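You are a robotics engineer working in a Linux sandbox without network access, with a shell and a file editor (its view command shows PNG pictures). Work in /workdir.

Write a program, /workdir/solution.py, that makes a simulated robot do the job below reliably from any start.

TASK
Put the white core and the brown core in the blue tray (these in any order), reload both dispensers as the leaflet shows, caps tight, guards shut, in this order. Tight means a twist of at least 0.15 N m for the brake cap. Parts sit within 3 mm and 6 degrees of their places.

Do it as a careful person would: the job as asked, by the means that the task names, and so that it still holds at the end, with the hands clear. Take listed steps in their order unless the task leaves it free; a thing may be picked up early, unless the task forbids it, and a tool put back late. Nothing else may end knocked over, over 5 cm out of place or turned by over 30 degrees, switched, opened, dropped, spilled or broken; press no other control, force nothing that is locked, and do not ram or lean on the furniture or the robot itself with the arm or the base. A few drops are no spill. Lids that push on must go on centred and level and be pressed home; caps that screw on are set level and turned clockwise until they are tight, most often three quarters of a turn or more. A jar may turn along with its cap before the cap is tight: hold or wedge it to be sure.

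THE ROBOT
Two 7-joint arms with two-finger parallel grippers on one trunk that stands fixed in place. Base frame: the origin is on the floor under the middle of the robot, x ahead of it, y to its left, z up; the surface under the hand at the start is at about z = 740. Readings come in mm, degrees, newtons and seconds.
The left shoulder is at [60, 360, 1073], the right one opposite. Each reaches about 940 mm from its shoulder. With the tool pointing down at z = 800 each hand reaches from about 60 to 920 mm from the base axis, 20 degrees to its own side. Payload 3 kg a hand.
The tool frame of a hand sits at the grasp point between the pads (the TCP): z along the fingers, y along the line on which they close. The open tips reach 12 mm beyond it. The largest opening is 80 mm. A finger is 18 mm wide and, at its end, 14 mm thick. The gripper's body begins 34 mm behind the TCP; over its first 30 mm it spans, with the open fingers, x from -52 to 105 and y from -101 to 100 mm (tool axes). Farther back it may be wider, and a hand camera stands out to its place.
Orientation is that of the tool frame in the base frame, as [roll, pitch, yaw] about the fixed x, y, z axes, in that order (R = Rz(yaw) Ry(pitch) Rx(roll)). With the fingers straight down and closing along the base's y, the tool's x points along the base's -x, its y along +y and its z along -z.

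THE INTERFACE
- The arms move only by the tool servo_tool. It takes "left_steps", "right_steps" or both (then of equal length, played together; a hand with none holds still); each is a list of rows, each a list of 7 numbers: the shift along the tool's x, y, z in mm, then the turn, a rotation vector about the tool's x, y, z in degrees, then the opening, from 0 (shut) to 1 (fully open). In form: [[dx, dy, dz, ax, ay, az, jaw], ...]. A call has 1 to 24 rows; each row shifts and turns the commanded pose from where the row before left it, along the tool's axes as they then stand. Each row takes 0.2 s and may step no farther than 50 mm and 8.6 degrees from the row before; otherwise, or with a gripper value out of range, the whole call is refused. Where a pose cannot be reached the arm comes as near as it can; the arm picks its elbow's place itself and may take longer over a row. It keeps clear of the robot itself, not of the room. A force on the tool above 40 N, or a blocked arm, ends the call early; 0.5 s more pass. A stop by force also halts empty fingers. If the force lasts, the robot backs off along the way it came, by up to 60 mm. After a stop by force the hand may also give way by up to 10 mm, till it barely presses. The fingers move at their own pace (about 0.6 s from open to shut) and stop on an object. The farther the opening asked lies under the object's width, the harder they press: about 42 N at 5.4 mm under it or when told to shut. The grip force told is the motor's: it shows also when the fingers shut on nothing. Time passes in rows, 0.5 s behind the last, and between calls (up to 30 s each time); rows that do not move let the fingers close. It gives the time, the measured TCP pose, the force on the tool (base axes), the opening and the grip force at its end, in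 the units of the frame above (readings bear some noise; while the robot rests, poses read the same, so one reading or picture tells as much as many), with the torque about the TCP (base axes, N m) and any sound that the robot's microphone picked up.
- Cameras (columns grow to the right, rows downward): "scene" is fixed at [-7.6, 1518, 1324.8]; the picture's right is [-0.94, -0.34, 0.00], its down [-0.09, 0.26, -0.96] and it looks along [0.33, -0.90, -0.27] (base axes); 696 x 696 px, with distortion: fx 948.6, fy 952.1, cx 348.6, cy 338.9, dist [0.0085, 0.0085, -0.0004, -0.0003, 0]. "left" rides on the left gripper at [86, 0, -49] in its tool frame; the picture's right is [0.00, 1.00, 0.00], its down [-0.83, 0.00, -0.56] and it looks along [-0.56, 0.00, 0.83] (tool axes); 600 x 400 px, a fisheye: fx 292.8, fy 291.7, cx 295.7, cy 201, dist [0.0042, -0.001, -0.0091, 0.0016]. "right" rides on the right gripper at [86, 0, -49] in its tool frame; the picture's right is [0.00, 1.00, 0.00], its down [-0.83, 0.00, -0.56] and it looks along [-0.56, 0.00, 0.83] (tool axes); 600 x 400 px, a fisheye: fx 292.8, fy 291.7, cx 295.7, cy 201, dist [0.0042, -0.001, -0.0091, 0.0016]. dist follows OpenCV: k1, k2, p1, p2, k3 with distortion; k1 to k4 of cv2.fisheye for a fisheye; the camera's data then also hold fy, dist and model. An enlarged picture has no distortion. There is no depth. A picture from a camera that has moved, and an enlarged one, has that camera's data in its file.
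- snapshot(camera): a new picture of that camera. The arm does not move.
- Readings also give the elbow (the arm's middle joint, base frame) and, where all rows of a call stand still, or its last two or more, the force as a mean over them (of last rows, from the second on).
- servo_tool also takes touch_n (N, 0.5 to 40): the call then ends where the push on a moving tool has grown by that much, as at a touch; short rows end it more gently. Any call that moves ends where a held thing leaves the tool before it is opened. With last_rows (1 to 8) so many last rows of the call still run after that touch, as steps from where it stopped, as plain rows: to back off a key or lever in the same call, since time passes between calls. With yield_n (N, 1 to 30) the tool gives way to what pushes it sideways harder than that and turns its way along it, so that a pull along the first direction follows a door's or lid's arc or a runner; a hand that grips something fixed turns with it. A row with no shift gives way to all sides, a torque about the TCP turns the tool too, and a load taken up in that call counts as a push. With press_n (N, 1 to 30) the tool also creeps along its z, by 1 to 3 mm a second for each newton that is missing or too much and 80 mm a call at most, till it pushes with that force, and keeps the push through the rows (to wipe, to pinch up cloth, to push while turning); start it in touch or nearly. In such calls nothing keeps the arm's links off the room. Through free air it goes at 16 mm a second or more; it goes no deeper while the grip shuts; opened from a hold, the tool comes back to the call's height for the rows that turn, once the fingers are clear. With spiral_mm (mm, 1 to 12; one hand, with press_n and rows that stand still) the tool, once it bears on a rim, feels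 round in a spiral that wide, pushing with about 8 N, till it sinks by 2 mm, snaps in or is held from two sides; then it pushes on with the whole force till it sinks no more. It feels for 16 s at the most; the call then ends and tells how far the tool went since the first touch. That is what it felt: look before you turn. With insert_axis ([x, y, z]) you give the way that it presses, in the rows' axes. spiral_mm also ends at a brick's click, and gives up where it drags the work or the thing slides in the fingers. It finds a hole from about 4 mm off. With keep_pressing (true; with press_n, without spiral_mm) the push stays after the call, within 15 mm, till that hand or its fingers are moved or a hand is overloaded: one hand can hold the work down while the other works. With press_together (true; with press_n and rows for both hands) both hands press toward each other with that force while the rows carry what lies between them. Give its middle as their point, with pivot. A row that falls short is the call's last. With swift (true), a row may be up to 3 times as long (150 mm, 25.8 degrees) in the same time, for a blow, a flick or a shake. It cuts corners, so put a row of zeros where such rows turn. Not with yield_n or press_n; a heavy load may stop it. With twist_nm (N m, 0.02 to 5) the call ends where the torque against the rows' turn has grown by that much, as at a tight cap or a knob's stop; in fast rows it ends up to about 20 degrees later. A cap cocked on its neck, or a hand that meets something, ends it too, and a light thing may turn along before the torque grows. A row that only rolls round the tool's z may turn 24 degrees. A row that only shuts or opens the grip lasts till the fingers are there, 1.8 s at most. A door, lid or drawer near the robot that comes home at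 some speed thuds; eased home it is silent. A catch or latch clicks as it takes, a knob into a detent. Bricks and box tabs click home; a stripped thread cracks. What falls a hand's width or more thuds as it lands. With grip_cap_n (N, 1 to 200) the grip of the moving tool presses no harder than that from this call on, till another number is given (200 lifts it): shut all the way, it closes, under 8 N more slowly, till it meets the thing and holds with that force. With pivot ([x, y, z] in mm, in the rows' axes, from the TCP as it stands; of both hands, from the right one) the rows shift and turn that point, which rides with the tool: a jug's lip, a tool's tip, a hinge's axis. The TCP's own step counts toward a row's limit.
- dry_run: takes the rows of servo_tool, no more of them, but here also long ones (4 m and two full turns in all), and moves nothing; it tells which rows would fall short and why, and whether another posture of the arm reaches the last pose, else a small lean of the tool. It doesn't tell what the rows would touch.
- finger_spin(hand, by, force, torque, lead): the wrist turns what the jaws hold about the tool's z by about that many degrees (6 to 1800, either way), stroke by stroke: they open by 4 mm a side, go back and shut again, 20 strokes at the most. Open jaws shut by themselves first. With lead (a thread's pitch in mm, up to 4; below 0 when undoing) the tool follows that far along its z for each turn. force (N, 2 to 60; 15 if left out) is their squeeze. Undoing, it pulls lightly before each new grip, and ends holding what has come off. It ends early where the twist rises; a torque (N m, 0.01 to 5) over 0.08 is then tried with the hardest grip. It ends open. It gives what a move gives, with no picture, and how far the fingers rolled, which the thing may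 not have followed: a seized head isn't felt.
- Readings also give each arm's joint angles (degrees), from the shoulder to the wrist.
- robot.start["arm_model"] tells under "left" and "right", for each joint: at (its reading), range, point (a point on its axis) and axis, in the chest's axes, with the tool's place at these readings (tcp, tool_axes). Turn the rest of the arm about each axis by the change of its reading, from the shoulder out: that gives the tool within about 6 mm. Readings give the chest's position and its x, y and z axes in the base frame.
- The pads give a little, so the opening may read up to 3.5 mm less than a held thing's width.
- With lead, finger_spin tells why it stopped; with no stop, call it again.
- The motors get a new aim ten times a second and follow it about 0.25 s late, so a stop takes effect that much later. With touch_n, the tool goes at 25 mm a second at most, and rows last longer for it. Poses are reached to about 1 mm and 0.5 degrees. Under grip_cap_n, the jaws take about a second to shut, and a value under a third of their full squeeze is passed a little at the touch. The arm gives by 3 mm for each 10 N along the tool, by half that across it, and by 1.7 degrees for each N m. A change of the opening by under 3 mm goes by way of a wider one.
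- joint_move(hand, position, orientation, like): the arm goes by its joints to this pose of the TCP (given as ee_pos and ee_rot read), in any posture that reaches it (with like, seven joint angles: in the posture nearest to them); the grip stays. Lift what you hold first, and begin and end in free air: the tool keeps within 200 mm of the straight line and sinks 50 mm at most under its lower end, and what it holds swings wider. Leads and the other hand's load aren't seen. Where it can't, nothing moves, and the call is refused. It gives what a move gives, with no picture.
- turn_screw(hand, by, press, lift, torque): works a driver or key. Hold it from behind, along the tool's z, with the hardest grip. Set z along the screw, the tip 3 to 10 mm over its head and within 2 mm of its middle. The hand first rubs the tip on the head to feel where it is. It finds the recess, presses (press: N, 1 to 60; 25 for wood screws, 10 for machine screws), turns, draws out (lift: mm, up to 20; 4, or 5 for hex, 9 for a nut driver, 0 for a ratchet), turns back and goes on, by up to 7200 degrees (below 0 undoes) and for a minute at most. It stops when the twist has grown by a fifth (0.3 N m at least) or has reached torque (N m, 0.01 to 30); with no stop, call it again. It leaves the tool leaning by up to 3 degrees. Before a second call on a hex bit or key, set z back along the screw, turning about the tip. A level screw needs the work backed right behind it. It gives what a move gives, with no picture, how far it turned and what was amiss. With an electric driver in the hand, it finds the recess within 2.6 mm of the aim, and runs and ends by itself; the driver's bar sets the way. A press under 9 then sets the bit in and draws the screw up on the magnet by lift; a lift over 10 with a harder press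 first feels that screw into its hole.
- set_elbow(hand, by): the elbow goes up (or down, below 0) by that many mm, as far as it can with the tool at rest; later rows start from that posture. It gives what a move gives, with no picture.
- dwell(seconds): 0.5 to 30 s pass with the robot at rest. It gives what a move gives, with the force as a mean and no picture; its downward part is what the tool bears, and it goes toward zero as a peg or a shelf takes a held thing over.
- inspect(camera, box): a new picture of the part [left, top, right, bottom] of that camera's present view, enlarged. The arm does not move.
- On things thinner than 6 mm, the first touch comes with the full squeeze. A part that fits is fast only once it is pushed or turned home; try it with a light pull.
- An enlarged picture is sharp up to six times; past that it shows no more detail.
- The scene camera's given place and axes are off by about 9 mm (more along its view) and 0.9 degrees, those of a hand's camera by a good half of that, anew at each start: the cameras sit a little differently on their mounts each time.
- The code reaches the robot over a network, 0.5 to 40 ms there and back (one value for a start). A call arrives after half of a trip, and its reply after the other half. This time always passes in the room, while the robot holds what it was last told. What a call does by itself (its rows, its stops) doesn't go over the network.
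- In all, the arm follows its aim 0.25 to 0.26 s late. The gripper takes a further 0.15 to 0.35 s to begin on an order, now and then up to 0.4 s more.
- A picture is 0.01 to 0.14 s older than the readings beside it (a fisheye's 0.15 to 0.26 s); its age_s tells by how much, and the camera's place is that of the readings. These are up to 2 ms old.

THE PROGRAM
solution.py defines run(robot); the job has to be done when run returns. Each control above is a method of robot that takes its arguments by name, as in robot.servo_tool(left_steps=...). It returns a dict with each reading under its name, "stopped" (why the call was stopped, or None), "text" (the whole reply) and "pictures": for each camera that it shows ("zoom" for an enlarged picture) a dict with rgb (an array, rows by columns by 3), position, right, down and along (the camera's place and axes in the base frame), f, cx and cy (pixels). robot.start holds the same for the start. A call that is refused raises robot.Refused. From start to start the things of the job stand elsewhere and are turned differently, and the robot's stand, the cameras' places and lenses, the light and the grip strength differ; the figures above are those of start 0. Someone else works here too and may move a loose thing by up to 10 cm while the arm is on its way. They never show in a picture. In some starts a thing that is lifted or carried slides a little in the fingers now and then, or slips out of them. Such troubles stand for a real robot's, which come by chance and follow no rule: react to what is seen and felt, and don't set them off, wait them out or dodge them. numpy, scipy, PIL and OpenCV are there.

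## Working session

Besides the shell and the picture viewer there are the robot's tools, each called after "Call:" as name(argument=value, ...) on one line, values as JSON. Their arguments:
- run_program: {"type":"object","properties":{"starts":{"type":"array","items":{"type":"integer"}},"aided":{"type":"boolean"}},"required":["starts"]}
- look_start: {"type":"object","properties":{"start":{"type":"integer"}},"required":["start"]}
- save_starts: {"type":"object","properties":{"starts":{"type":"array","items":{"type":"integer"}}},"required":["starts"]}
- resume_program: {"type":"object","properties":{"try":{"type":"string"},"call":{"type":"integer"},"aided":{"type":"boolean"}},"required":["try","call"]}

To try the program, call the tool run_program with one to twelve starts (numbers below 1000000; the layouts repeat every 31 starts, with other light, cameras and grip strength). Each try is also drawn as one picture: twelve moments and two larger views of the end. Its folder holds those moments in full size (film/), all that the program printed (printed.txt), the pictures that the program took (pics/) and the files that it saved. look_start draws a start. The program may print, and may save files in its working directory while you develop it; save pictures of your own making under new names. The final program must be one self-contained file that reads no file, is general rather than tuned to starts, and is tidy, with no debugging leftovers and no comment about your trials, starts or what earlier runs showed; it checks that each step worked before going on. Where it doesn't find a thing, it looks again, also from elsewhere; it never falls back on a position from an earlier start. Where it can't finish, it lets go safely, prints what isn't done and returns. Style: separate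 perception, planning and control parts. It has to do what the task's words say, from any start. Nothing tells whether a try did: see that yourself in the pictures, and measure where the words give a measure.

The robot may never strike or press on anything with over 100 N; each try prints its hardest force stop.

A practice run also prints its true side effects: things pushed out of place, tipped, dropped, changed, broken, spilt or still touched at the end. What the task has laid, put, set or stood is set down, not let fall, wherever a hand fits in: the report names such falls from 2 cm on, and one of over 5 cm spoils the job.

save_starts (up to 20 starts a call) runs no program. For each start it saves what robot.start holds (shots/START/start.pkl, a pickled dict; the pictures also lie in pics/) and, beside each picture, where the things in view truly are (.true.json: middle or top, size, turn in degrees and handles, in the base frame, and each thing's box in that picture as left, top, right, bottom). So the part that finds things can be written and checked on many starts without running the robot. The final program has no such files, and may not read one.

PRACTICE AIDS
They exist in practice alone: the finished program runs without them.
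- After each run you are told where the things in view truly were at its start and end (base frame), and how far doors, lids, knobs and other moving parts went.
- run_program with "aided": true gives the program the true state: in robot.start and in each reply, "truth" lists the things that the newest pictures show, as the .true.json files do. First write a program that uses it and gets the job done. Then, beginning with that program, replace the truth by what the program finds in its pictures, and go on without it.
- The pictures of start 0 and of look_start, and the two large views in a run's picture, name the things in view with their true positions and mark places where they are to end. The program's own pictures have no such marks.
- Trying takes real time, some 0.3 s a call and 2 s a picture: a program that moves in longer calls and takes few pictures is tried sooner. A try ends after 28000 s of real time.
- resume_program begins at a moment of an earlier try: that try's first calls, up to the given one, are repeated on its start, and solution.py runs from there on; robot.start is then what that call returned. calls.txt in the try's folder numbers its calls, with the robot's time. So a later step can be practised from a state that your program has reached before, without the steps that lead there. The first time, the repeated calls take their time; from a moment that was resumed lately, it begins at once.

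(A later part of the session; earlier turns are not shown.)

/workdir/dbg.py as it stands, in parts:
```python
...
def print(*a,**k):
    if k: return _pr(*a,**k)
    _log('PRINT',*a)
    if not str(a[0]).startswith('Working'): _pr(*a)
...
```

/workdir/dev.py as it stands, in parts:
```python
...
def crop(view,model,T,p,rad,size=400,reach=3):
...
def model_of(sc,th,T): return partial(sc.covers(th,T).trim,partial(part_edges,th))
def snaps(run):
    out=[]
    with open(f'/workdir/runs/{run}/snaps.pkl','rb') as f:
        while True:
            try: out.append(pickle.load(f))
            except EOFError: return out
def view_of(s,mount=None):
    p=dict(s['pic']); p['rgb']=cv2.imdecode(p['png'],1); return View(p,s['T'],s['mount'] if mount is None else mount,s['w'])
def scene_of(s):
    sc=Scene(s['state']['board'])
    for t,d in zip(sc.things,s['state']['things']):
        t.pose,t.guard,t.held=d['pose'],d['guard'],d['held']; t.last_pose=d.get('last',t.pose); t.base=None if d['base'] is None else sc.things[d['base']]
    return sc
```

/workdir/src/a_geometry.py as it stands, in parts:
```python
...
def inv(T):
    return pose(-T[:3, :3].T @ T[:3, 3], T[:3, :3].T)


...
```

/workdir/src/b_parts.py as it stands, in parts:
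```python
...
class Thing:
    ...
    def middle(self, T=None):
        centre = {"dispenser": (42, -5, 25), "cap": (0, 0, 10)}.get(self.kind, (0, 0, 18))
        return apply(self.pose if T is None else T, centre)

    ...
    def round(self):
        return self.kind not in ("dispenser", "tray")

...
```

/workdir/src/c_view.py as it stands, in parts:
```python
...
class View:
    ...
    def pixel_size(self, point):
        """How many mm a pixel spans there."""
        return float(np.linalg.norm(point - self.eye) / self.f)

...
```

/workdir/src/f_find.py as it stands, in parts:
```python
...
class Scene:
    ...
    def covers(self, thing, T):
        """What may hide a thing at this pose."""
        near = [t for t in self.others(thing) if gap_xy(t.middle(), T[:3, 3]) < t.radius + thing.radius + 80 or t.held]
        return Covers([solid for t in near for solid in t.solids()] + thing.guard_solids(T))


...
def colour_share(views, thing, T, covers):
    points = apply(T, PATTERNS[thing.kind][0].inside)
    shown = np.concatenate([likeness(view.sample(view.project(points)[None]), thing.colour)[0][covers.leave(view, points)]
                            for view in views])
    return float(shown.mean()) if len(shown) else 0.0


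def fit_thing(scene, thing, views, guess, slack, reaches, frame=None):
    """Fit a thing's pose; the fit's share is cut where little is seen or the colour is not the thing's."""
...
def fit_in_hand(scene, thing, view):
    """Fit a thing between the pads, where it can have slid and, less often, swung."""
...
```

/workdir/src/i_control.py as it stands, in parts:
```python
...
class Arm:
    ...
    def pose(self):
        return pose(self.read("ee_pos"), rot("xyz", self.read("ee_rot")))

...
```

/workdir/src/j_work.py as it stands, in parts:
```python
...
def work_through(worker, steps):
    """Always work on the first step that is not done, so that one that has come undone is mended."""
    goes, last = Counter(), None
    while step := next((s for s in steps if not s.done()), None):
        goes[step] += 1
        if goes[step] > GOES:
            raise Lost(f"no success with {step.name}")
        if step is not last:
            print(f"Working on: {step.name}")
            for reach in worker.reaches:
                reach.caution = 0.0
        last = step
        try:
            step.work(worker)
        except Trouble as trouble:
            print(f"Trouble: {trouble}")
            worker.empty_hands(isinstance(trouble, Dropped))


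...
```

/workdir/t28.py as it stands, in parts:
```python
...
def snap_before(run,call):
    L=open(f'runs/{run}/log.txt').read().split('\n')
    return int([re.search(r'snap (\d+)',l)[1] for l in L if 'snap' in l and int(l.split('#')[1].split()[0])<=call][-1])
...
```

```bash
cd /workdir; cat dbg.py dev.py ed.py lg.sh build.sh t28.py t6.py sim.py
```

```text
# ------------------------------------------------------------------ development log
import pickle as _pk, time as _tm, traceback as _tb, copy as _cp
np.set_printoptions(precision=1, suppress=True, linewidth=250)
class _D: t=0.0; truth=None; n=0; calls=0; worker=None; depth=0
def _log(*a):
    with open('log.txt','a') as f: print(f'{_D.t:6.1f} #{_D.calls:<4}'+' '*_D.depth,*a,file=f)
_NAME={'dispenser':'{} hand dispenser','core':'{} core','roll':'{} refill roll','cap':'brake cap','roller':'pressure roller','tray':'scrap tray'}
def _err(th):
    if th.pose is None: return f'{th}: NONE'
    s=f'{th}: {th.pose[:3,3]} yaw {yaw_of(th.pose):.1f} tilt {tilt_of(th.pose):.1f}'+(f' guard {th.guard:.0f}' if th.guard is not None else '')
    c={'dispenser':(44.2,0,25),'cap':(0,0,11.5),'tray':(0,0,15),'roll':(0,0,17.5)}.get(th.kind,(0,0,18)); p=apply(th.pose,c)
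    L=[t for t in _D.truth or [] if t['name']==_NAME[th.kind].format(th.colour)]
    if L:
        t=min(L,key=lambda t:gap_xy(t.get('centre',t.get('top')),p)); q=np.array(t.get('centre',t.get('top')),float)
        s+=f" | err {p-q} true tilt {t.get('tilt')}"+(f" yaw err {wrap(yaw_of(th.pose)-t['yaw']-90):.1f}" if th.kind=='dispenser' else '')
    return s
_call=Rig.call
def _c(self,control,**a):
    _D.calls+=1
    try: return _call(self,control,**a)
    finally:
        r=self.reading; _D.t=r['time']; _D.truth=r.get('truth',_D.truth)
        side=a.get('hand') or ('left' if 'left_steps' in a else 'right')
        o={k:v for k,v in a.items() if not k.endswith('steps') and k!='hand'}
        if control!='dwell': _log('.',side[0].upper(),control[:5],len(a.get(side+'_steps',[])),o or '',np.array(r[side+'_ee_pos']),np.array(r[side+'_ee_rot']),'F',np.array(r[side+'_contact_force']),'w',r[side+'_width'],r['stopped'] or '',r['text'].split('time:')[0] if control=='finger_spin' else '',*[l for l in r['text'].split('\n') if 'sound' in l.lower() or 'heard' in l.lower() or 'microphone' in l.lower()])
Rig.call=_c
def _snap(self):
    self.rig.call('dwell',seconds=0.5); _D.calls+=1
    r=self.rig.robot.snapshot(camera=self.side); picture=r['pictures'][self.side]; _D.truth=r.get('truth',_D.truth)
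    v=View(picture,self.pose,self.mount,self.width); v.n=_D.n
    sc=_D.worker.scene
    state=sc and dict(board=sc.board,things=[dict(pose=t.pose,guard=t.guard,held=t.held,done=t.done,last=t.last_pose,base=None if t.base is None else sc.things.index(t.base)) for t in sc.things])
    pic={k:x for k,x in picture.items() if k!='rgb'}; pic['png']=cv2.imencode('.png',np.asarray(picture['rgb']))[1]
    with open('snaps.pkl','ab') as f: _pk.dump(dict(pic=pic,T=self.pose,mount=self.mount,w=self.width,side=self.side,state=state,truth=r.get('truth'),t=_D.t),f)
    _log('snap',_D.n,self.side); _D.n+=1
    return v
Arm.snapshot=_snap
def _wrap(name):
    f=getattr(Worker,name)
    def g(self,*a,**k):
        _D.worker=self
        _log('>',name,*[x.side if isinstance(x,Arm) else x.name if isinstance(x,Goal) else f'[cost {x.cost:.1f} spare {x.reach.spare(x.pose):.0f} aside {x.aside}]' if isinstance(x,Plan) and hasattr(x,'reach') else f'[cost {x.cost:.1f} {x.pose[:3,3]} above {x.above}]' if isinstance(x,Plan) else x[:3,3] if isinstance(x,np.ndarray) and x.shape==(4,4) else x for x in a]); _D.depth+=1
        try:
            r=f(self,*a,**k)
            if isinstance(r,bool): _log('=',name,r)
            return r
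        except (Trouble,Lost) as e: _log('!',name,type(e).__name__,e); raise
        finally: _D.depth-=1
    setattr(Worker,name,g)
for _n in 'get_bearings carry pick pick_lying set_down lower put_aside empty_hands tighten push_guard look_at_guard'.split():
    if hasattr(Worker,_n): _wrap(_n)
_us=update_scene
def update_scene(scene,views,wanted=(),**k):
    t0=_tm.process_time(); was={t:t.pose for t in scene.things}
    r=_us(scene,views,wanted,**k)
    for t in scene.things:
        if t in wanted or (t.pose is not was[t]): _log('see' if t in wanted else 'SEE-OTHER',_err(t),'' if t.pose is None or was[t] is None else f'moved {t.pose[:3,3]-was[t][:3,3]}')
    if _tm.process_time()-t0>3: _log('cpu',round(_tm.process_time()-t0,1))
    return r
_fih=fit_in_hand
def fit_in_hand(scene,thing,*a):
    f=_fih(scene,thing,*a)
    if f.pose is not None:
        th=_cp.copy(thing); th.pose=f.pose
        _log(f'in hand share {f.share:.2f} n {f.count} moved',f.pose[:3,3]-thing.pose[:3,3],_err(th))
    else: _log('in hand: no fit')
    return f
_ga=guard_angle
def guard_angle(d,views):
    r=_ga(d,views); _log('guard',d,r and round(r,1)); return r
_pr=print
def print(*a,**k):
    if k: return _pr(*a,**k)
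    _log('PRINT',*a)
    if not str(a[0]).startswith('Working'): _pr(*a)
_run=run
def run(robot):
    _D.truth=robot.start.get('truth')
    try: _run(robot)
    except Exception: _log(_tb.format_exc()); raise
    finally: _log('end'); print('time',round(_D.t),'calls',_D.calls,'pictures',_D.n)
import glob,pickle,json,sys
for f in sorted(glob.glob('/workdir/src/*.py')): exec(compile(open(f).read(),f,'exec'))
np.set_printoptions(precision=2,suppress=True,linewidth=200)
from mont import mont
def save(name,rgb): cv2.imwrite('/workdir/v/'+name,np.clip(rgb,0,255).astype(np.uint8)[...,::-1])
def bgr(rgb): return np.ascontiguousarray(np.clip(rgb,0,255).astype(np.uint8)[...,::-1])
def loadpic(path):
    d=json.load(open(path.replace('.png','.json'))); d['rgb']=cv2.imread(path)[...,::-1].copy(); return d
def grid(t,every=10,T=None):
    im=bgr(t.rgb); lo=t.low
    for k in (0,1):
        a=np.ceil(lo[k]/every)*every
        while (a-lo[k])/t.step<im.shape[k]:
            i=int(round((a-lo[k])/t.step))
            if k==0: im[i,::4]=255; cv2.putText(im,str(int(a)),(0,i),0,0.35,(0,255,255),1)
            else: im[::4,i]=255; cv2.putText(im,str(int(a)),(i,10),0,0.35,(0,255,255),1)
            a+=every
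    return im
def draw(view,model,T,scale=1,reach=4):
    im=cv2.resize(bgr(view.rgb),None,fx=scale,fy=scale,interpolation=cv2.INTER_CUBIC)
    for e in model(T,view):
        if not len(e.points): continue
        px=view.project(apply(T,e.points)); ok=view.shows(apply(T,e.points))
        for u in px[ok]: cv2.circle(im,tuple(int(v) for v in np.round(((u+.5)*scale-.5)*8)),5,(255,0,255),-1,cv2.LINE_AA,3)
    return im
def freefit(views,modelf,x0,slack,place,camera=None,reaches=(14,10,6,4,3,3)):
    """fit including shape parameters: modelf(x,T,view,ref) -> edges; re-evaluated with frozen topology by finite differences"""
    x=np.array(x0,float); slack=np.array(slack,float)
    for reach in reaches:
        M=[]
        for v in views:
            if camera: v.pose=camera(x,v)
            T=place(x,v)
            for verts_f,kind,cue in modelf(v):
                V=verts_f(x)
                if kind=='hull':
                    idx=cv2.convexHull(v.project(apply(T,V)).astype(np.float32),clockwise=True,returnPoints=False)[:,0]; closed=True
                else: idx=np.arange(len(V)); closed=kind=='loop'
                I,J,F=[],[],[]
                for a,b in zip(idx if closed else idx[:-1],np.roll(idx,-1)):
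                    L=np.linalg.norm(V[b]-V[a]); n=max(1,int(L/2))
                    for f in (np.linspace(.7,L-.7,n)/L if n>1 else [.5]): I.append(a);J.append(b);F.append(f)
                I,J,F=np.array(I),np.array(J),np.array(F)[:,None]
                P=V[I]*(1-F)+V[J]*F
                p,u,n,_=find_edges(v,T,Edges(P,P+.2*unit(V[J]-V[I]),cue),reach)
                if not len(p): continue
                k=np.argmin(np.linalg.norm(p[:,None]-P[None],axis=-1),1)
                M.append((v,verts_f,I[k],J[k],F[k],u,n))
        def res(y):
            out=[];cache={};cc={}
            for v,vf,I,J,F,u,n in M:
                if vf not in cache: cache[vf]=vf(y)
                if id(v) not in cc: cc[id(v)]=(place(y,v),camera(y,v) if camera else None)
                V=cache[vf]; T,c=cc[id(v)]
                out.append(((v.project(apply(T,V[I]*(1-F)+V[J]*F),c)-u)*n).sum(1))
            return np.concatenate(out)
        x=least_squares(lambda y:np.r_[res(y),(y-x0)/slack],x,loss='cauchy',f_scale=max(.6,reach/5),x_scale=slack,max_nfev=40).x
        r=res(x); print(reach,len(r),np.median(np.abs(r)),(np.abs(r)<1.3).mean())
    if camera:
        for v in views: v.pose=camera(x,v)
    return x

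def given(p): return pose(p['position'],np.array([p['right'],p['down'],p['along']]).T)
def load(n):
    d=pickle.load(open(f'/workdir/cache/{n}.pkl','rb'))
    views=[View(x['pic'],x['T'],d['mount'][x['h']],x['w']) for x in d['D']]
    return Scene(d['board']),views,d['truth']
ALL=sorted(int(f.split('/')[-1][:-4]) for f in glob.glob('/workdir/cache/*.pkl'))
def true_poses(truth,table=740.0):
    """name -> list of poses in my frames"""
    out={}; by={}
    for t in truth: by.setdefault(t['name'],[]).append(t)
    for c,core in (('orange','white'),('teal','brown')):
        if c+' hand dispenser' in by and core+' core' in by:
            d=by[c+' hand dispenser'][0]; k=by[core+' core'][0]
            out[c+' dispenser']=[flat(*k['centre'][:2],d['foot_top_z'][0],d['yaw']+90)]
        if core+' core' in by: k=by[core+' core'][0]; out[core+' core']=[flat(*k['centre'][:2],k['foot_top_z'][0])]
    for c in('red','yellow'): out[c+' roll']=[flat(*k['centre'][:2],k['foot_top_z'][0]) for k in by.get(c+' refill roll',[])]
    out['grey cap']=[flat(*k['centre'][:2],k['foot_top_z'][0]) for k in by.get('brake cap',[])]
    out['blue tray']=[flat(*k['top'][:2],740,k['yaw']) for k in by.get('scrap tray',[])]
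    out['black roller']=[pose(np.array(k['centre'])-UP*18) for k in by.get('pressure roller',[])]
    return out
def crop(view,model,T,p,rad,size=400,reach=3):
    u=view.project(p); h=rad/view.pixel_size(p); k=size/(2*h)
    M=np.array([[k,0,size/2-k*u[0]],[0,k,size/2-k*u[1]]])
    im=cv2.warpAffine(bgr(view.rgb),M,(size,size),flags=cv2.INTER_CUBIC)
    for e in model(T,view):
        if not len(e.points): continue
        P=apply(T,e.points)
        for q in view.project(P)[view.shows(P)]: cv2.circle(im,tuple(int(v) for v in np.round((M@[*q,1])*8)),7,(255,0,255),-1,cv2.LINE_AA,3)
        for q in find_edges(view,T,e,reach)[1]: cv2.circle(im,tuple(int(v) for v in np.round((M@[*q,1])*8)),5,(0,255,255),-1,cv2.LINE_AA,3)
    return im
def model_of(sc,th,T): return partial(sc.covers(th,T).trim,partial(part_edges,th))
def snaps(run):
    out=[]
    with open(f'/workdir/runs/{run}/snaps.pkl','rb') as f:
        while True:
            try: out.append(pickle.load(f))
            except EOFError: return out
def view_of(s,mount=None):
    p=dict(s['pic']); p['rgb']=cv2.imdecode(p['png'],1); return View(p,s['T'],s['mount'] if mount is None else mount,s['w'])
def scene_of(s):
    sc=Scene(s['state']['board'])
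    for t,d in zip(sc.things,s['state']['things']):
        t.pose,t.guard,t.held=d['pose'],d['guard'],d['held']; t.last_pose=d.get('last',t.pose); t.base=None if d['base'] is None else sc.things[d['base']]
    return sc
def sub(f,a,b,n=1):
    f='/workdir/'+f; s=open(f).read(); assert s.count(a)>=1,(f,a); open(f,'w').write(s.replace(a,b) if n==0 else s.replace(a,b,n))
def between(f,a,b,new):
    f='/workdir/'+f; s=open(f).read(); i=s.index(a); j=s.index(b,i) if b else len(s); open(f,'w').write(s[:i]+new+s[j:])
A,B,C,D,E,F,G,H,I,J=['src/'+n+'.py' for n in 'a_geometry b_parts c_view d_edges e_looks f_find g_plan h_moves i_control j_work'.split()]
#!/bin/sh
# lg.sh RUN FROM TO : compact log between two call numbers
awk -v a=$2 -v b=$3 '{n=substr($2,2)+0} n>=a && n<=b' /workdir/runs/$1/log.txt | sed "s/the force on the tool changed by as much as was asked/TOUCH/; s/; the commanded pose is now the measured one//; s/stopped in row/row/; s/(right hand)://; s/(left hand)://; s/{'touch_n': \(.*\)\.0}/t\1/; s/, 'insert_axis': [^}]*//; s/servo //; s/  */ /g" | cut -c1-${4:-230}
#!/bin/sh
cd /workdir; if [ "$1" = clean ]; then cat src/*.py > solution.py; else cat src/*.py dbg.py > solution.py; fi; python -m py_compile solution.py && python -m pyflakes solution.py 2>/dev/null; true
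from dev import *
import re
def snap_before(run,call):
    L=open(f'runs/{run}/log.txt').read().split('\n')
    return int([re.search(r'snap (\d+)',l)[1] for l in L if 'snap' in l and int(l.split('#')[1].split()[0])<=call][-1])
if __name__=='__main__':
  ims=[]
  for run,call in (('030_start4',211),('030_start1',187),('030_start10',199),('030_start10',191)):
    s=snaps(run)[snap_before(run,call)]; v=view_of(s); sc=scene_of(s)
    th=min((t for t in sc.rollers if t.pose is not None),key=lambda t:distance(t.pose,s['T']))
    f=fit_resting(sc,th,[v],th.pose); print(f.share,f.count,colour_share([v],th,th.pose,sc.covers(th,th.pose)))
    ims.append(crop(v,model_of(sc,th,th.pose),th.pose,th.middle(),45,300))
  cv2.imwrite('v/a.png',np.hstack(ims))
from dev import *
import time
for n in [int(a) for a in sys.argv[1:]] or ALL:
    sc,views,truth=load(n); P=true_poses(truth); t0=time.time(); out=[]
    update_scene(sc,views,sc.things); t1=time.time()
    update_scene(sc,views,sc.things)
    for th in sc.things:
        if th.pose is None: out.append('NONE'); continue
        f=fit_resting(sc,th,best_views(views,th,th.pose),th.pose)
        L=P[f'{th.colour} {th.kind}']
        e=min(gap_xy(th.middle(),th.middle(T)) for T in L) if L else -1
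        out.append(f'{th.colour[0]}{th.kind[:2]} {f.share:.2f} {e:.1f}'+(f' t{tilt_of(th.pose):.0f}' if tilt_of(th.pose)>.1 else '')+(f' g{th.guard:.0f}' if th.guard else '')+('!!' if e>2 else ''))
    print(n,'|'.join(out),round(t1-t0),round(time.time()-t1),flush=True)
"""offline planning check on the true layouts: things are teleported"""
from dev import *
from t11 import truth_scene
import time,os
def board_of(n,st):
    f=f'cache/board{n}.npy'
    if not os.path.exists(f):
        vs=[View(st['pictures'][h],pose(st[h+'_ee_pos'],rot('xyz',st[h+'_ee_rot'])),CAMERA_MOUNT,80) for h in('left','right')]
        np.save(f,find_board(vs))
    b=np.load(f); return flat(43+50*round((b[0,3]-43)/50),15+50*round((b[1,3]-15)/50),752.2)
class R:
    class Refused(Exception): pass
class Dry(Worker):
    log=[]
    def say(s,*a): s.log.append(' '.join(str(x) for x in a))
    def search(s,t): assert t.pose is not None
    def pick(s,th,plan):
        if plan is None: raise Lost('no pick')
        arm=s.rig.arm_of(plan.reach); T=plan.pose
        arm.load=th; arm.in_hand=inv(T)@th.pose; th.held=True
        s.say(f'[{arm.side[0].upper()} {th.colour[0]}{th.kind[:3]} l{tilt_of(T@pose(R=rot("x",180))):.0f}'+(f' as{plan.aside}' if plan.aside else '')+(f' sp{plan.reach.spare(T):.0f}' if plan.reach.spare(T)<10 else '')); return arm
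    def pick_lying(s,th):
        plan=plan_pick_lying(s.reaches,Relief.around(s.scene,th),th); g=s.pick(th,plan); s.say(f'lying {plan.cost:.0f}'); t=s.rig.other(g)
        show,take=plan_handover(s.scene,g.reach,g.in_hand); assert g.reach.spare(show)>0 and t.reach.spare(take)>0
        P=show@g.in_hand
        if P[:3,2]@take[:3,2]>0: P=P@END_OVER_END
        g.load=None; t.load=th; t.in_hand=inv(take)@P; return t
    def set_down(s,arm,goal):
        th=arm.load
        plan=plan_placing(arm.reach,Relief.around(s.scene),th,goal,inv(arm.in_hand))
        if plan is None: return False
        th.held=False; s.scene.move(th,plan.pose@arm.in_hand); th.guard=th.guard and 82; th.base=goal.base; arm.load=None;
        s.say(f'{"" if goal.name!="a free place" else "via "+str(apply(inv(s.scene.board),th.pose[:3,3]).round()[:2].astype(int))}'+(f' FALL{plan.above}' if plan.above else '')+f' c{plan.cost:.0f}]'); return True
    def empty_hands(s,*a): raise Lost('x')
    def tighten(s,cap):
        p=plan_twist(s.reaches,Relief.around(s.scene,cap),cap); s.say(f'tw{p.reach.side:+.0f} sp{p.reach.spare(p.pose):.0f}'); return True
    def look_at_guard(s,d): return d.guard<=10
    def push_guard(s,d):
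        p=plan_guard_push(s.reaches,s.scene,d,4)
        if p: s.say(f'g{p.reach.side:+.0f} c{p.cost:.0f}'); d.guard=4; return
        p=plan_guard_push(s.reaches,s.scene,d,d.guard-25)
        if not p: s.say('NOGUARD',d.guard); d.guard-=6; return
        s.say(f'part{p.reach.side:+.0f} c{p.cost:.0f}'); d.guard-=25
import dev
dev.print=lambda *a,**k: None if str(a[0]).startswith('Working') else __builtins__['print'](*a,**k) if isinstance(__builtins__,dict) else __builtins__.print(*a,**k)
for n in [int(a) for a in sys.argv[1:]]:
    t0=time.time(); st,tr=truth_scene(n); P=true_poses(tr); R.start=st; w=Dry(Rig(R)); w.log=[]; sc=w.scene=Scene(board_of(n,st)); used={}
    for th in sc.things:
        k=f'{th.colour} {th.kind}'; sc.move(th,P[k][used.get(k,0)]); used[k]=used.get(k,0)+1
    for th,t in zip(sc.rollers,[t for t in tr if t['name']=='pressure roller']):
        if t['tilt']>5: sc.move(th,pose(t['centre'],rot('z',t['yaw']+90)@rot('y',t['tilt']))@pose((0,0,-18)))
    try:
        work_through(w,job_steps(sc))
    except (Trouble,Lost) as e: w.say('FAIL',e)
    print(n,sc.board[:2,3],' '.join(w.log).replace('  ',' '),round(time.time()-t0),flush=True)
```

```bash
cd /workdir; for s in 0 1 2 4 8 10 15 17 20 21 25 30; do echo "== $s: $(grep -c . runs/030_start$s/log.txt)"; grep PRINT runs/030_start$s/log.txt | head -14 | sed 's/PRINT //; s/Working on: //; s/  */ /g' | cut -c1-70 | tr '\n' '|'; echo; done
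```

```text
== 0: 534
 86.2 #56 the white core into the tray| 153.7 #77 the brown core into the tray| 189.3 #98 the teal dispenser into its nest| 225.9 #119 the orange dispenser into its nest| 267.1 #141 a roller onto the teal dispenser| 317.0 #168 Trouble: things are not where they were| 480.3 #282 Trouble: it does not go into its place on the pin| 498.0 #290 Trouble: the right arm fell short| 506.7 #295 Trouble: the right arm fell short| 515.1 #300 Trouble: the right arm fell short| 523.7 #305 Trouble: the right arm fell short| 532.4 #310 Trouble: the right arm fell short| 540.8 #315 Trouble: the right arm fell short| 548.5 #320 Trouble: the right arm fell short|
== 1: 331
 83.8 #56 the white core into the tray| 157.5 #78 the brown core into the tray| 192.0 #99 the teal dispenser into its nest| 265.5 #143 the orange dispenser into its nest| 306.2 #166 a roller onto the teal dispenser| 351.4 #192 Trouble: things are not where they were| 351.4 #192 Trouble: no hand can get at it| 351.4 #192 Trouble: no hand can get at it| 351.4 #192 Trouble: no hand can get at it| 351.4 #192 Trouble: no hand can get at it| 351.4 #192 Trouble: no hand can get at it| 351.4 #192 Trouble: no hand can get at it| 351.4 #192 Trouble: no hand can get at it| 351.4 #192 Trouble: no hand can get at it|
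== 2: 354
 80.7 #50 the white core into the tray| 189.4 #98 the brown core into the tray| 222.7 #120 the teal dispenser into its nest| 294.9 #162 the orange dispenser into its nest| 336.0 #186 a roller onto the teal dispenser| 391.2 #215 Trouble: things are not where they were| 408.9 #224 Trouble: no hand can get at it| 408.9 #224 Trouble: no hand can get at it| 408.9 #224 Trouble: no hand can get at it| 408.9 #224 Trouble: no hand can get at it| 408.9 #224 Trouble: no hand can get at it| 408.9 #224 Trouble: no hand can get at it| 408.9 #224 Trouble: no hand can get at it| 408.9 #224 Trouble: no hand can get at it|
== 4: 356
 84.7 #56 the white core into the tray| 186.9 #98 the brown core into the tray| 222.7 #119 the teal dispenser into its nest| 260.2 #141 the orange dispenser into its nest| 340.9 #189 a roller onto the teal dispenser| 384.9 #214 Trouble: things are not where they were| 394.4 #218 Trouble: things are not where they were| 412.2 #227 Trouble: no hand can get at it| 412.2 #227 Trouble: no hand can get at it| 412.2 #227 Trouble: no hand can get at it| 412.2 #227 Trouble: no hand can get at it| 412.2 #227 Trouble: no hand can get at it| 412.2 #227 Trouble: no hand can get at it| 412.2 #227 Trouble: no hand can get at it|
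== 8: 333
 86.5 #56 the white core into the tray| 156.4 #78 the brown core into the tray| 189.2 #98 the teal dispenser into its nest| 257.6 #139 the orange dispenser into its nest| 298.6 #162 a roller onto the teal dispenser| 310.5 #167 Trouble: things are not where they were| 354.7 #194 Trouble: things are not where they were| 354.7 #194 Trouble: no hand can get at it| 354.7 #194 Trouble: no hand can get at it| 354.7 #194 Trouble: no hand can get at it| 354.7 #194 Trouble: no hand can get at it| 354.7 #194 Trouble: no hand can get at it| 354.7 #194 Trouble: no hand can get at it| 354.7 #194 Trouble: no hand can get at it|
== 10: 362
 85.7 #56 the white core into the tray| 191.3 #98 the brown core into the tray| 226.1 #120 the teal dispenser into its nest| 295.8 #164 the orange dispenser into its nest| 335.7 #187 a roller onto the teal dispenser| 374.1 #213 Trouble: no hand can get at it| 374.1 #213 Trouble: no hand can get at it| 374.1 #213 Trouble: no hand can get at it| 374.1 #213 Trouble: no hand can get at it| 374.1 #213 Trouble: no hand can get at it| 374.1 #213 Trouble: no hand can get at it| 374.1 #213 Trouble: no hand can get at it| 374.1 #213 Trouble: no hand can get at it| 374.1 #213 Trouble: no hand can get at it|
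== 15: 485
 86.2 #56 the white core into the tray| 197.9 #102 the brown core into the tray| 229.8 #123 the teal dispenser into its nest| 327.2 #185 the orange dispenser into its nest| 403.5 #229 a roller onto the teal dispenser| 474.6 #265 Trouble: things are not where they were| 501.3 #278 Trouble: things are not where they were| 514.1 #286 Trouble: the fingers did not shut on it| 525.7 #295 Trouble: the fingers did not shut on it| 536.4 #303 Trouble: the fingers did not shut on it| 546.1 #310 Trouble: the fingers did not shut on it| 556.0 #317 Trouble: the fingers did not shut on it| 566.7 #325 Trouble: the fingers did not shut on it| 576.5 #332 Trouble: the fingers did not shut on it|
== 17: 385
 81.2 #50 the white core into the tray| 188.2 #95 the brown core into the tray| 220.6 #116 the teal dispenser into its nest| 301.2 #162 the orange dispenser into its nest| 379.1 #207 a roller onto the teal dispenser| 414.9 #228 Trouble: no hand can get at it| 414.9 #228 Trouble: no hand can get at it| 414.9 #228 Trouble: no hand can get at it| 414.9 #228 Trouble: no hand can get at it| 414.9 #228 Trouble: no hand can get at it| 414.9 #228 Trouble: no hand can get at it| 414.9 #228 Trouble: no hand can get at it| 414.9 #228 Trouble: no hand can get at it| 414.9 #228 Trouble: no hand can get at it|
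== 20: 364
 85.8 #56 the white core into the tray| 199.9 #103 the brown core into the tray| 235.8 #125 the teal dispenser into its nest| 313.6 #171 the orange dispenser into its nest| 353.3 #193 a roller onto the teal dispenser| 393.2 #215 Trouble: no hand can get at it| 393.2 #215 Trouble: no hand can get at it| 393.2 #215 Trouble: no hand can get at it| 393.2 #215 Trouble: no hand can get at it| 393.2 #215 Trouble: no hand can get at it| 393.2 #215 Trouble: no hand can get at it| 393.2 #215 Trouble: no hand can get at it| 393.2 #215 Trouble: no hand can get at it| 393.2 #215 Trouble: no hand can get at it|
== 21: 356
 78.0 #51 the white core into the tray| 143.8 #73 the brown core into the tray| 179.1 #92 the teal dispenser into its nest| 215.1 #115 the orange dispenser into its nest| 289.9 #158 a roller onto the teal dispenser| 368.2 #195 Trouble: things are not where they were| 411.7 #218 Trouble: no hand can get at it| 411.7 #218 Trouble: no hand can get at it| 411.7 #218 Trouble: no hand can get at it| 411.7 #218 Trouble: no hand can get at it| 411.7 #218 Trouble: no hand can get at it| 411.7 #218 Trouble: no hand can get at it| 411.7 #218 Trouble: no hand can get at it| 411.7 #218 Trouble: no hand can get at it|
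== 25: 379
 85.2 #56 the white core into the tray| 198.1 #103 the brown core into the tray| 232.1 #123 the teal dispenser into its nest| 271.3 #145 the orange dispenser into its nest| 329.4 #180 Trouble: it slipped out of the fingers| 367.1 #203 a roller onto the teal dispenser| 401.1 #224 Trouble: no hand can get at it| 401.1 #224 Trouble: no hand can get at it| 401.1 #224 Trouble: no hand can get at it| 401.1 #224 Trouble: no hand can get at it| 401.1 #224 Trouble: no hand can get at it| 401.1 #224 Trouble: no hand can get at it| 401.1 #224 Trouble: no hand can get at it| 401.1 #224 Trouble: no hand can get at it|
== 30: 428
 84.3 #56 the white core into the tray| 175.9 #91 Trouble: it does not go into the tray| 253.9 #129 the brown core into the tray| 287.6 #150 the teal dispenser into its nest| 320.3 #170 the orange dispenser into its nest| 362.6 #194 a roller onto the teal dispenser| 511.6 #268 Trouble: things are not where they were| 561.6 #297 Trouble: no hand can get at it| 561.6 #297 Trouble: no hand can get at it| 561.6 #297 Trouble: no hand can get at it| 561.6 #297 Trouble: no hand can get at it| 561.6 #297 Trouble: no hand can get at it| 561.6 #297 Trouble: no hand can get at it| 561.6 #297 Trouble: no hand can get at it|
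```

```bash
cd /workdir; ./lg.sh 030_start0 141 292 170 | grep -v "^ *[0-9.]* #[0-9]* *\. [LR] [0-9]* \[" | cut -c1-200 | head -120
```

```text
 267.1 #141 snap 29 left
 267.1 #141 guard the teal dispenser 64.2
 267.1 #141 see the orange dispenser: [642.2 56. 752.2] yaw 0.0 tilt 0.0 guard 70 | err [-0.6 0.1 -4.8] true tilt 0 yaw err 0.0 moved [-0.9 0.7 0. ]
 267.1 #141 = set_down True
 267.1 #141 PRINT Working on: a roller onto the teal dispenser
 267.1 #141 > carry the black roller its place on the pin
 267.1 #141 > pick the black roller [cost 1.5 spare 69 aside 0]
 279.4 #146 snap 30 right
 279.4 #146 see the black roller: [ 459. -239. 754.] yaw 0.0 tilt 0.0 | err [-0. 0. -0.] true tilt 0 moved [-0. -0.3 0. ]
 283.7 #149 . R 9 t4 [ 458.3 -238.7 782.8] [179.9 -0.3 -72.1] F [-0.5 0.6 1.3] w 27.3 
 286.8 #151 > set_down right its place on the pin
 291.9 #154 snap 31 right
 291.9 #154 in hand share 1.00 n 52 moved [-0.5 0.4 0.2] the black roller: [ 711.9 -104.6 870.5] yaw 11.9 tilt 0.1 | err [-0.1 0.4 -0.5] true tilt 0
 291.9 #154 see the teal dispenser: [ 641.7 -134.8 752.2] yaw -0.3 tilt 0.0 guard 64 | err [-1.1 -0. -4.8] true tilt 0 yaw err -0.3 moved [-0.3 -0. 0. ]
 295.9 #156 . R 5 t4 [ 728.2 -132. 833.6] [179.9 0. -60.1] F [-0.1 1.1 -0.8] w 16.4 
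 295.9 #156 > lower right [cost 1.6 [ 728.8 -131.9 793.2] above 0] its place on the pin
 299.6 #158 . R 13 t4 [ 728.2 -131.8 796.9] [-180. 0. -60.1] F [ 0.6 -0.1 -0.6] w 16.4 row 11 TOUCH; the commanded pose now lies on the row's line, as far along as the to
 300.9 #159 . R 4 t7 [ 728.1 -131.6 792. ] [-179.8 -0.1 -60.1] F [-0.1 0.4 0.1] w 16.4 row 4 TOUCH; the commanded pose now lies on the row's line, as far along as the too
 300.9 #159 = lower True
 306.6 #164 snap 32 right
 306.6 #164 guard the teal dispenser 64.2
 306.6 #164 see the teal dispenser: [ 642. -135. 752.2] yaw -0.1 tilt 0.0 guard 64 | err [-0.8 -0.1 -4.8] true tilt 0 yaw err 0.9 moved [ 0.3 -0.2 0. ]
 306.6 #164 see the black roller: [748. 440.8 748.5] yaw 4.5 tilt 90.0 | err [203.9 410.2 0.5] true tilt 90 moved [ 19.5 572.4 -15.7]
 306.6 #164 = set_down True
 306.6 #164 > carry the black roller its place on the pin
 306.6 #164 > pick_lying the black roller
 306.6 #164 > pick the black roller [cost 1.7 spare 93 aside 0]
 317.0 #168 snap 33 left
 317.0 #168 see the black roller: NONE 
 317.0 #168 ! pick Trouble things are not where they were
 317.0 #168 ! pick_lying Trouble things are not where they were
 317.0 #168 ! carry Trouble things are not where they were
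 317.0 #168 PRINT Trouble: things are not where they were
 317.0 #168 > empty_hands False
 324.5 #171 snap 34 left
 329.3 #174 snap 35 left
 334.6 #177 snap 36 left
 334.6 #177 see the black roller: [544.2 32.1 748.5] yaw 1.7 tilt 90.0 | err [0.2 0.6 0.5] true tilt 90 
 334.6 #177 > carry the black roller its place on the pin
 334.6 #177 > pick_lying the black roller
 334.6 #177 > pick the black roller [cost 7.4 spare 41 aside 0]
 348.0 #181 snap 37 left
 348.0 #181 see the black roller: [545.1 31.8 748.5] yaw -1.2 tilt 90.0 | err [ 1.1 -0.6 0.5] true tilt 90 moved [ 0.9 -0.3 0. ]
 354.6 #185 . L 15 t4 [572.5 32. 754.7] [-179.9 0.2 -1.2] F [-0.3 -0.9 0. ] w 26.8 
 371.9 #192 . R 8 t4 [498.9 -21.5 881.3] [-180. 44.8 -90. ] F [ 0.1 0.9 -1.1] w 33.1 
 376.4 #195 > set_down right its place on the pin
 390.4 #200 snap 38 right
 390.4 #200 in hand share 1.00 n 48 moved [ 0.6 -1. 0.5] the black roller: [ 749. -159.7 867.3] yaw 126.1 tilt 0.3 | err [ 0.9 -0.7 -0.7] true tilt 2
 390.4 #200 see the teal dispenser: [ 641.9 -134.3 752.2] yaw -0.5 tilt 0.0 guard 64 | err [-0.9 0.3 -4.8] true tilt 0 yaw err 0.5 moved [-0.1 0.7 0. ]
 394.8 #202 . R 5 t4 [ 726. -129.2 836.4] [179.9 0.1 132.5] F [-0.2 -0.4 -0.4] w 15.2 
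 394.8 #202 > lower right [cost 1.0 [ 726.3 -129. 794.9] above 0] its place on the pin
 396.9 #204 . R 13 t4 [ 725.8 -128.9 829.8] [180. 0.1 132.5] F [-0.2 1. 0.3] w 15.2 row 3 TOUCH; the commanded pose now lies on the row's line, as far along as the tool g
 400.9 #208 . R 13 t4 [ 726.9 -130.1 830. ] [179.9 0.1 132.5] F [-0.8 0.1 0.9] w 15.2 row 3 TOUCH; the commanded pose now lies on the row's line, as far along as the tool
 403.9 #211 . R 13 t4 [ 725.4 -127.3 829.8] [179.9 0.1 132.5] F [-0.8 0. 0.5] w 15.2 row 3 TOUCH; the commanded pose now lies on the row's line, as far along as the tool 
 408.0 #215 . R 13 t4 [ 726.9 -128. 829.9] [179.9 0.1 132.5] F [-1.2 1.1 1. ] w 15.2 row 3 TOUCH; the commanded pose now lies on the row's line, as far along as the tool 
 411.1 #218 . R 13 t4 [ 724.2 -129.3 829.8] [179.9 0.1 132.5] F [0.7 0.7 0. ] w 15.2 row 3 TOUCH; the commanded pose now lies on the row's line, as far along as the tool 
 415.0 #222 . R 13 t4 [ 728.3 -131.1 829.8] [179.9 0.1 132.5] F [0.2 0.2 0. ] w 15.2 row 3 TOUCH; the commanded pose now lies on the row's line, as far along as the tool 
 418.1 #225 . R 13 t4 [ 724.5 -126.8 830. ] [179.9 0.1 132.5] F [-0.8 -0.4 -0.5] w 15.2 row 3 TOUCH; the commanded pose now lies on the row's line, as far along as the to
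 419.0 #226 = lower False
 422.2 #229 snap 39 right
 422.2 #229 in hand share 1.00 n 48 moved [-0.1 -0.1 0.1] the black roller: [ 751.3 -157. 869.1] yaw 131.8 tilt 0.2 | err [ 0.3 -1.1 -0.9] true tilt 2
 422.2 #229 see the teal dispenser: [ 642.1 -134.4 752.2] yaw -0.5 tilt 0.0 guard 64 | err [-0.7 0.2 -4.8] true tilt 0 yaw err 0.5 moved [ 0.2 -0.1 0. ]
 426.6 #231 . R 5 t4 [ 727. -129.2 837.5] [179.9 0.1 132.5] F [-0.1 -0.1 1.2] w 15.2 
 426.6 #231 > lower right [cost 1.1 [ 726.6 -129. 794.9] above 0] its place on the pin
 428.7 #233 . R 13 t4 [ 727.5 -128.6 829.8] [179.9 0.1 132.5] F [ 0.5 -0.4 1. ] w 15.2 row 3 TOUCH; the commanded pose now lies on the row's line, as far along as the too
 432.7 #237 . R 13 t4 [ 727.8 -129.1 830. ] [179.9 0.1 132.5] F [ 1.3 -0.3 -1. ] w 15.2 row 3 TOUCH; the commanded pose now lies on the row's line, as far along as the to
 436.7 #241 . R 13 t4 [ 725.6 -128.1 829.8] [179.9 0.1 132.5] F [ 0.2 0.8 -0.3] w 15.2 row 3 TOUCH; the commanded pose now lies on the row's line, as far along as the too
 439.7 #244 . R 13 t4 [ 727.7 -128.8 829.9] [179.9 0.1 132.4] F [-0.1 0.2 0. ] w 15.2 row 3 TOUCH; the commanded pose now lies on the row's line, as far along as the tool
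 442.7 #247 . R 13 t4 [ 725.7 -129.6 829.9] [179.9 0.1 132.5] F [ 0.5 -1. 0.5] w 15.2 row 3 TOUCH; the commanded pose now lies on the row's line, as far along as the tool
 445.7 #250 . R 13 t4 [ 728.4 -130.7 829.8] [179.9 0.1 132.5] F [ 0.4 -0.4 0.4] w 15.2 row 3 TOUCH; the commanded pose now lies on the row's line, as far along as the too
 448.7 #253 . R 13 t4 [ 724.3 -127.2 829.9] [179.9 0.1 132.5] F [ 0.9 0.6 -0.6] w 15.2 row 3 TOUCH; the commanded pose now lies on the row's line, as far along as the too
 449.7 #254 = lower False
 452.9 #257 snap 40 right
 452.9 #257 in hand share 1.00 n 48 moved [-0.2 0.1 -0.2] the black roller: [ 752.8 -157.6 868.1] yaw 131.8 tilt 0.2 | err [ 0.7 -0.7 -0.9] true tilt 2
 452.9 #257 see the teal dispenser: [ 642.6 -134.3 752.2] yaw -0.5 tilt 0.0 guard 64 | err [-0.2 0.3 -4.8] true tilt 0 yaw err 0.5 moved [0.5 0.1 0. ]
 457.2 #259 . R 5 t4 [ 726.1 -129.1 836.8] [179.9 0.1 132.5] F [-0.1 0.1 -0.2] w 15.2 
 457.2 #259 > lower right [cost 1.1 [ 727.1 -129. 794.9] above 0] its place on the pin
 459.3 #261 . R 13 t4 [ 726.9 -129.1 829.8] [179.9 0.1 132.5] F [-0.1 -0.3 0.4] w 15.2 row 3 TOUCH; the commanded pose now lies on the row's line, as far along as the too
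 462.4 #264 . R 13 t4 [ 728. -130.1 829.9] [179.9 0.1 132.5] F [-0.6 0. 0.4] w 15.2 row 3 TOUCH; the commanded pose now lies on the row's line, as far along as the tool g
 466.3 #268 . R 13 t4 [ 726. -127.8 829.8] [179.9 0.1 132.5] F [-0.1 0.1 -0.9] w 15.2 row 3 TOUCH; the commanded pose now lies on the row's line, as far along as the tool
 469.4 #271 . R 13 t4 [ 728.3 -127.2 829.8] [179.9 0.1 132.5] F [-1.1 0.4 -0.1] w 15.2 row 3 TOUCH; the commanded pose now lies on the row's line, as far along as the too
 472.4 #274 . R 13 t4 [ 725. -128.9 829.8] [179.9 0.1 132.5] F [-0.1 0.7 0.6] w 15.2 row 3 TOUCH; the commanded pose now lies on the row's line, as far along as the tool 
 476.3 #278 . R 13 t4 [ 728.7 -130.4 829.9] [179.9 0.1 132.5] F [-0.4 -0.1 0.1] w 15.2 row 3 TOUCH; the commanded pose now lies on the row's line, as far along as the too
 479.3 #281 . R 13 t4 [ 725.3 -126.6 829.7] [179.9 0.1 132.5] F [0.4 1. 0. ] w 15.2 row 3 TOUCH; the commanded pose now lies on the row's line, as far along as the tool g
 480.3 #282 = lower False
 480.3 #282 ! set_down Trouble it does not go into its place on the pin
 480.3 #282 ! carry Trouble it does not go into its place on the pin
 480.3 #282 PRINT Trouble: it does not go into its place on the pin
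 480.3 #282 > empty_hands False
 480.3 #282 > put_aside right
 487.9 #284 . R 22 t4 [627.4 -32.7 782.5] [-179.8 0.3 -149. ] F [-1. -0.4 0. ] w 15.2 row 14 TOUCH; the commanded pose now lies on the row's line, as far along as the too
 493.5 #288 snap 41 right
 498.0 #290 PRINT Trouble: the right arm fell short
 498.0 #290 > empty_hands False
```

```bash
cd /workdir; ./lg.sh 030_start30 56 129 190 | grep -v "^ *[0-9.]* #[0-9]* *\. [LR] [0-9]* \[" | cut -c1-200 | head -70
```

```text
 84.3 #56 snap 17 right
 84.3 #56 guard the teal dispenser 69.7
 84.3 #56 guard the orange dispenser 69.7
 84.3 #56 see the teal dispenser: [ 500. -305.1 740.2] yaw 0.3 tilt 0.0 guard 70 | err [-0.8 0.1 -4.8] true tilt 0 yaw err 0.3 
 84.3 #56 see the orange dispenser: [549.3 356.9 740.2] yaw -159.0 tilt 0.0 guard 70 | err [ 0. 0. -4.8] true tilt 0 yaw err 0.0 
 84.3 #56 see the blue tray: [ 791.1 -415.4 740.2] yaw 95.4 tilt 0.0 | err [ 0.1 -0.4 11.2] true tilt None 
 84.3 #56 see the red roll: [503.8 133.9 740.2] yaw 0.0 tilt 0.0 | err [-0.2 -0.1 0.7] true tilt 0 
 84.3 #56 see the yellow roll: [497.2 -54.1 740.2] yaw 0.0 tilt 0.0 | err [ 0.2 -0.1 0.7] true tilt 0 
 84.3 #56 see the white core: [549.5 357.3 752.2] yaw -159.0 tilt 0.0 | err [-0.5 0.3 0.2] true tilt 0 
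 84.3 #56 see the brown core: [ 500.1 -304.9 752.2] yaw 0.3 tilt 0.0 | err [0.1 0.1 0.2] true tilt 0 
 84.3 #56 see the grey cap: [687.6 286.1 740.2] yaw 0.0 tilt 0.0 | err [-0.4 0.1 0.7] true tilt 0 
 84.3 #56 see the grey cap: [919.4 267.2 740.2] yaw 0.0 tilt 0.0 | err [0.4 0.2 0.7] true tilt 0 
 84.3 #56 see the black roller: [ 561.2 -384.9 740.2] yaw 0.0 tilt 0.0 | err [0.2 0.1 0.2] true tilt 0 
 84.3 #56 see the black roller: [ 553.7 -231.2 747.2] yaw 13.6 tilt 68.4 | err [-0.6 -0.3 -0.2] true tilt 68 
 84.3 #56 cpu 40.4
 84.3 #56 PRINT Working on: the white core into the tray
 84.3 #56 > carry the white core the tray
 84.3 #56 > pick the white core [cost 10.6 spare 10 aside 0]
 121.1 #59 snap 18 right
 121.1 #59 see the white core: [549.5 357.4 752.2] yaw -159.0 tilt 0.0 | err [-0.5 0.4 0.2] true tilt 0 moved [-0. 0.1 0. ]
 125.7 #62 . R 11 t4 [568.4 320.2 782.1] [-180. 24.9 -153.2] F [ 0.5 -0.5 0.4] w 16.0 
 128.7 #64 > set_down right the tray
 140.3 #68 snap 19 right
 140.3 #68 in hand share 0.78 n 83 moved [14.1 -4.9 -7.4] the white core: [ 831.2 -341.2 837.3] yaw 154.5 tilt 24.7 | err [12.3 -3.7 -6.4] true tilt 25
 140.3 #68 see the blue tray: [ 791. -415.1 740.2] yaw 95.4 tilt 0.0 | err [-0. -0.1 11.2] true tilt None moved [-0.1 0.3 0. ]
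 145.9 #70 . R 8 t4 [ 763.6 -406.9 808.2] [-180. 24.9 173.6] F [ 0. -1.2 -0.8] w 5.4 
 145.9 #70 > lower right [cost 0.0 [ 765.3 -405. 774.6] above 0] the tray
 149.7 #74 . R 11 t4 [ 766.1 -404.2 799.7] [180. 24.9 173.6] F [-0.5 0.5 -0.2] w 5.4 row 3 TOUCH; the commanded pose now lies on the row's line, as far along as the tool got 
 150.7 #75 = lower False
 154.4 #78 snap 20 right
 154.4 #78 in hand share 0.68 n 73 moved [ 2.6 -0.2 -1.2] the white core: [ 827.8 -331.4 834.3] yaw 166.5 tilt 24.8 | err [15.3 -1.2 -7.3] true tilt 25
 154.4 #78 see the blue tray: [ 791.2 -415.1 740.2] yaw 95.5 tilt 0.0 | err [ 0.2 -0.1 11.2] true tilt None moved [ 0.2 -0.1 0. ]
 160.0 #80 . R 8 t4 [ 766.7 -405.9 808.3] [180. 25.1 179.3] F [-1. -0.4 -0.7] w 5.4 
 160.0 #80 > lower right [cost 0.0 [ 766.7 -406.9 774.8] above 0] the tray
 162.2 #82 . R 11 t4 [ 766.3 -406.3 799.5] [180. 25.1 179.4] F [ 0.2 0.3 -0.4] w 5.4 row 4 TOUCH; the commanded pose now lies on the row's line, as far along as the tool got 
 163.1 #83 = lower False
 166.8 #86 snap 21 right
 166.8 #86 in hand share 0.91 n 102 moved [-1.5 0. -0.3] the white core: [ 822.3 -327.5 833.8] yaw 172.6 tilt 27.3 | err [14.6 -0.5 -8.2] true tilt 26
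 166.8 #86 see the blue tray: [ 791.1 -415.2 740.2] yaw 95.5 tilt 0.0 | err [ 0.1 -0.2 11.2] true tilt None moved [-0.2 -0.1 0. ]
 172.9 #88 . R 8 t4 [ 766.6 -406. 809. ] [180. 27.3 179.6] F [-0.1 0.4 -0.5] w 5.3 
 172.9 #88 > lower right [cost 0.0 [ 766.4 -406.7 775. ] above 0] the tray
 175.0 #90 . R 11 t4 [ 767.1 -405.8 801.1] [180. 27.3 179.6] F [-0.4 0.3 -0.6] w 5.4 row 3 TOUCH; the commanded pose now lies on the row's line, as far along as the tool got 
 175.9 #91 = lower False
 175.9 #91 ! set_down Trouble it does not go into the tray
 175.9 #91 ! carry Trouble it does not go into the tray
 175.9 #91 PRINT Trouble: it does not go into the tray
 175.9 #91 > empty_hands False
 175.9 #91 > put_aside right
 187.0 #94 . R 22 t4 [606.1 221.7 770.9] [180. 27.2 -90. ] F [-0.2 -0.1 -1.2] w 5.4 row 16 TOUCH; the commanded pose now lies on the row's line, as far along as the tool got 
 200.1 #99 snap 22 left
 205.1 #102 snap 23 left
 210.2 #105 snap 24 left
 210.2 #105 guard the orange dispenser 68.4
 210.2 #105 see the white core: [566.4 223.6 740.2] yaw 0.0 tilt 0.0 | err [0.4 0.6 0.2] true tilt 0 
 210.2 #105 > carry the white core the tray
 210.2 #105 > pick the white core [cost 0.2 spare 32 aside 0]
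 220.2 #109 snap 25 right
 220.2 #109 see the white core: [566.4 223.7 740.2] yaw 0.0 tilt 0.0 | err [0.4 0.7 0.2] true tilt 0 moved [0. 0.1 0. ]
 225.1 #112 . R 12 t4 [587.2 188.3 769. ] [-179.8 -0.1 -150. ] F [-0.3 -0.7 0.4] w 16.3 
 228.1 #114 > set_down right the tray
 238.2 #118 snap 26 right
 238.2 #118 in hand share 0.92 n 130 moved [ 0.7 -0. -0.3] the white core: [ 832.4 -343.9 843.8] yaw -54.6 tilt 0.3 | err [ 0.3 0.2 -0.2] true tilt 1
 238.2 #118 see the blue tray: [ 791.6 -415.2 740.2] yaw 95.5 tilt 0.0 | err [ 0.6 -0.2 11.2] true tilt None moved [0.6 0.1 0. ]
 242.7 #120 . R 8 t4 [ 769. -403.6 808.8] [-179.8 0.2 155.4] F [-0.7 0.3 -0.7] w 5.0 
 242.7 #120 > lower right [cost 0.0 [ 769.9 -403.9 773.4] above 0] the tray
 248.0 #124 . R 11 t4 [ 770.8 -405. 773.1] [-180. 0.1 155.4] F [-0.1 -0.3 0. ] w 5.1 row 10 TOUCH; the commanded pose now lies on the row's line, as far along as the tool got 
 248.0 #124 = lower True
 253.9 #129 snap 27 right
 253.9 #129 see the blue tray: [ 791. -415.1 740.2] yaw 95.5 tilt 0.0 | err [-0. -0.1 11.2] true tilt None moved [-0.7 0. 0. ]
 253.9 #129 see the white core: [ 787.3 -368.8 744.2] yaw -54.5 tilt 0.0 | err [0.3 0.2 0.2] true tilt 0 moved [ 0.2 -1.4 -0. ]
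```

```bash
cd /workdir; export OMP_NUM_THREADS=1 OPENBLAS_NUM_THREADS=1; cat > t29.py <<'EOF'
from t28 import *
ims=[]
for run,n in (('030_start30',19),('030_start30',21),('030_start10',snap_before('030_start10',199))):
    s=snaps(run)[n]; v=view_of(s); sc=scene_of(s)
    th=next(t for t in sc.things if t.held)
    f=fit_in_hand(sc,th,v); print(f.share,f.count,(inv(v.tool)@f.pose)[:3,3]-(inv(v.tool)@th.pose)[:3,3])
    reaches = [round(mm / v.pixel_size(v.tool[:3, 3])) + 2 for mm in (4, 2.5, 1.2, 0.6, 0.4)]
    for slide in ((0, 0, 0), (0, 0, 6), (0, 0, 12), (6, 0, 0), (-6, 0, 0), (0, 0, -6)):
        g=fit_thing(sc, th, [v], v.tool @ pose(slide) @ inv(v.tool) @ th.pose, (4,.3,4,0,0,0), reaches, v.tool)
        print('  ',slide,round(g.share,2),g.count,(inv(v.tool)@g.pose)[:3,3]-(inv(v.tool)@th.pose)[:3,3], colour_share([v],th,g.pose,sc.covers(th,g.pose)))
    ims.append(np.vstack([crop(v,model_of(sc,th,T),T,th.middle(),75 if th.kind=='core' else 40,420) for T in (th.pose,f.pose)]))
cv2.imwrite('v/a.png',np.hstack(ims))
EOF
python t29.py
```

```text
0.7830188679245284 83 [-14.86  -0.11   7.5 ]
   (0, 0, 0) 0.74 97 [-4.94  0.04  2.29] 0.6545267701148987
   (0, 0, 6) 0.28 41 [5.5  0.04 0.14] 0.8635756969451904
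   (0, 0, 12) 0.28 41 [5.51 0.06 0.21] 0.8763636946678162
   (6, 0, 0) 0.71 94 [-4.63  0.01  2.13] 0.6586169004440308
   (-6, 0, 0) 0.77 89 [-12.52  -0.01   6.32] 0.5925954580307007
   (0, 0, -6) 0.78 83 [-14.86  -0.11   7.5 ] 0.5501835346221924
0.9107142857142857 102 [ 1.47 -0.    0.27]
   (0, 0, 0) 0.56 59 [-3.23  0.06  1.26] 0.6745690703392029
   (0, 0, 6) 0.54 55 [-7.12  0.07  3.5 ] 0.6668499112129211
   (0, 0, 12) 0.58 59 [-10.81   0.06   5.37] 0.6473986506462097
   (6, 0, 0) 0.54 59 [ 0.6  -0.01 -0.81] 0.6890024542808533
   (-6, 0, 0) 0.62 62 [-12.19   0.03   6.01] 0.6527159810066223
   (0, 0, -6) 0.53 57 [ 0.21 -0.   -0.61] 0.6837418675422668
0.8032786885245902 49 [-6.8  -0.04  6.26]
   (0, 0, 0) 0.74 43 [-0.23  0.07 -0.96] 1.0
   (0, 0, 6) 0.8 49 [-6.8  -0.04  6.26] 0.9993917942047119
   (0, 0, 12) 0.82 50 [-6.9  -0.04  6.35] 0.99904865026474
   (6, 0, 0) 0.78 45 [-0.22  0.09 -0.98] 1.0
   (-6, 0, 0) 0.83 48 [-0.28  0.11 -0.94] 1.0
   (0, 0, -6) 0.74 43 [-0.21  0.07 -0.98] 1.0
```

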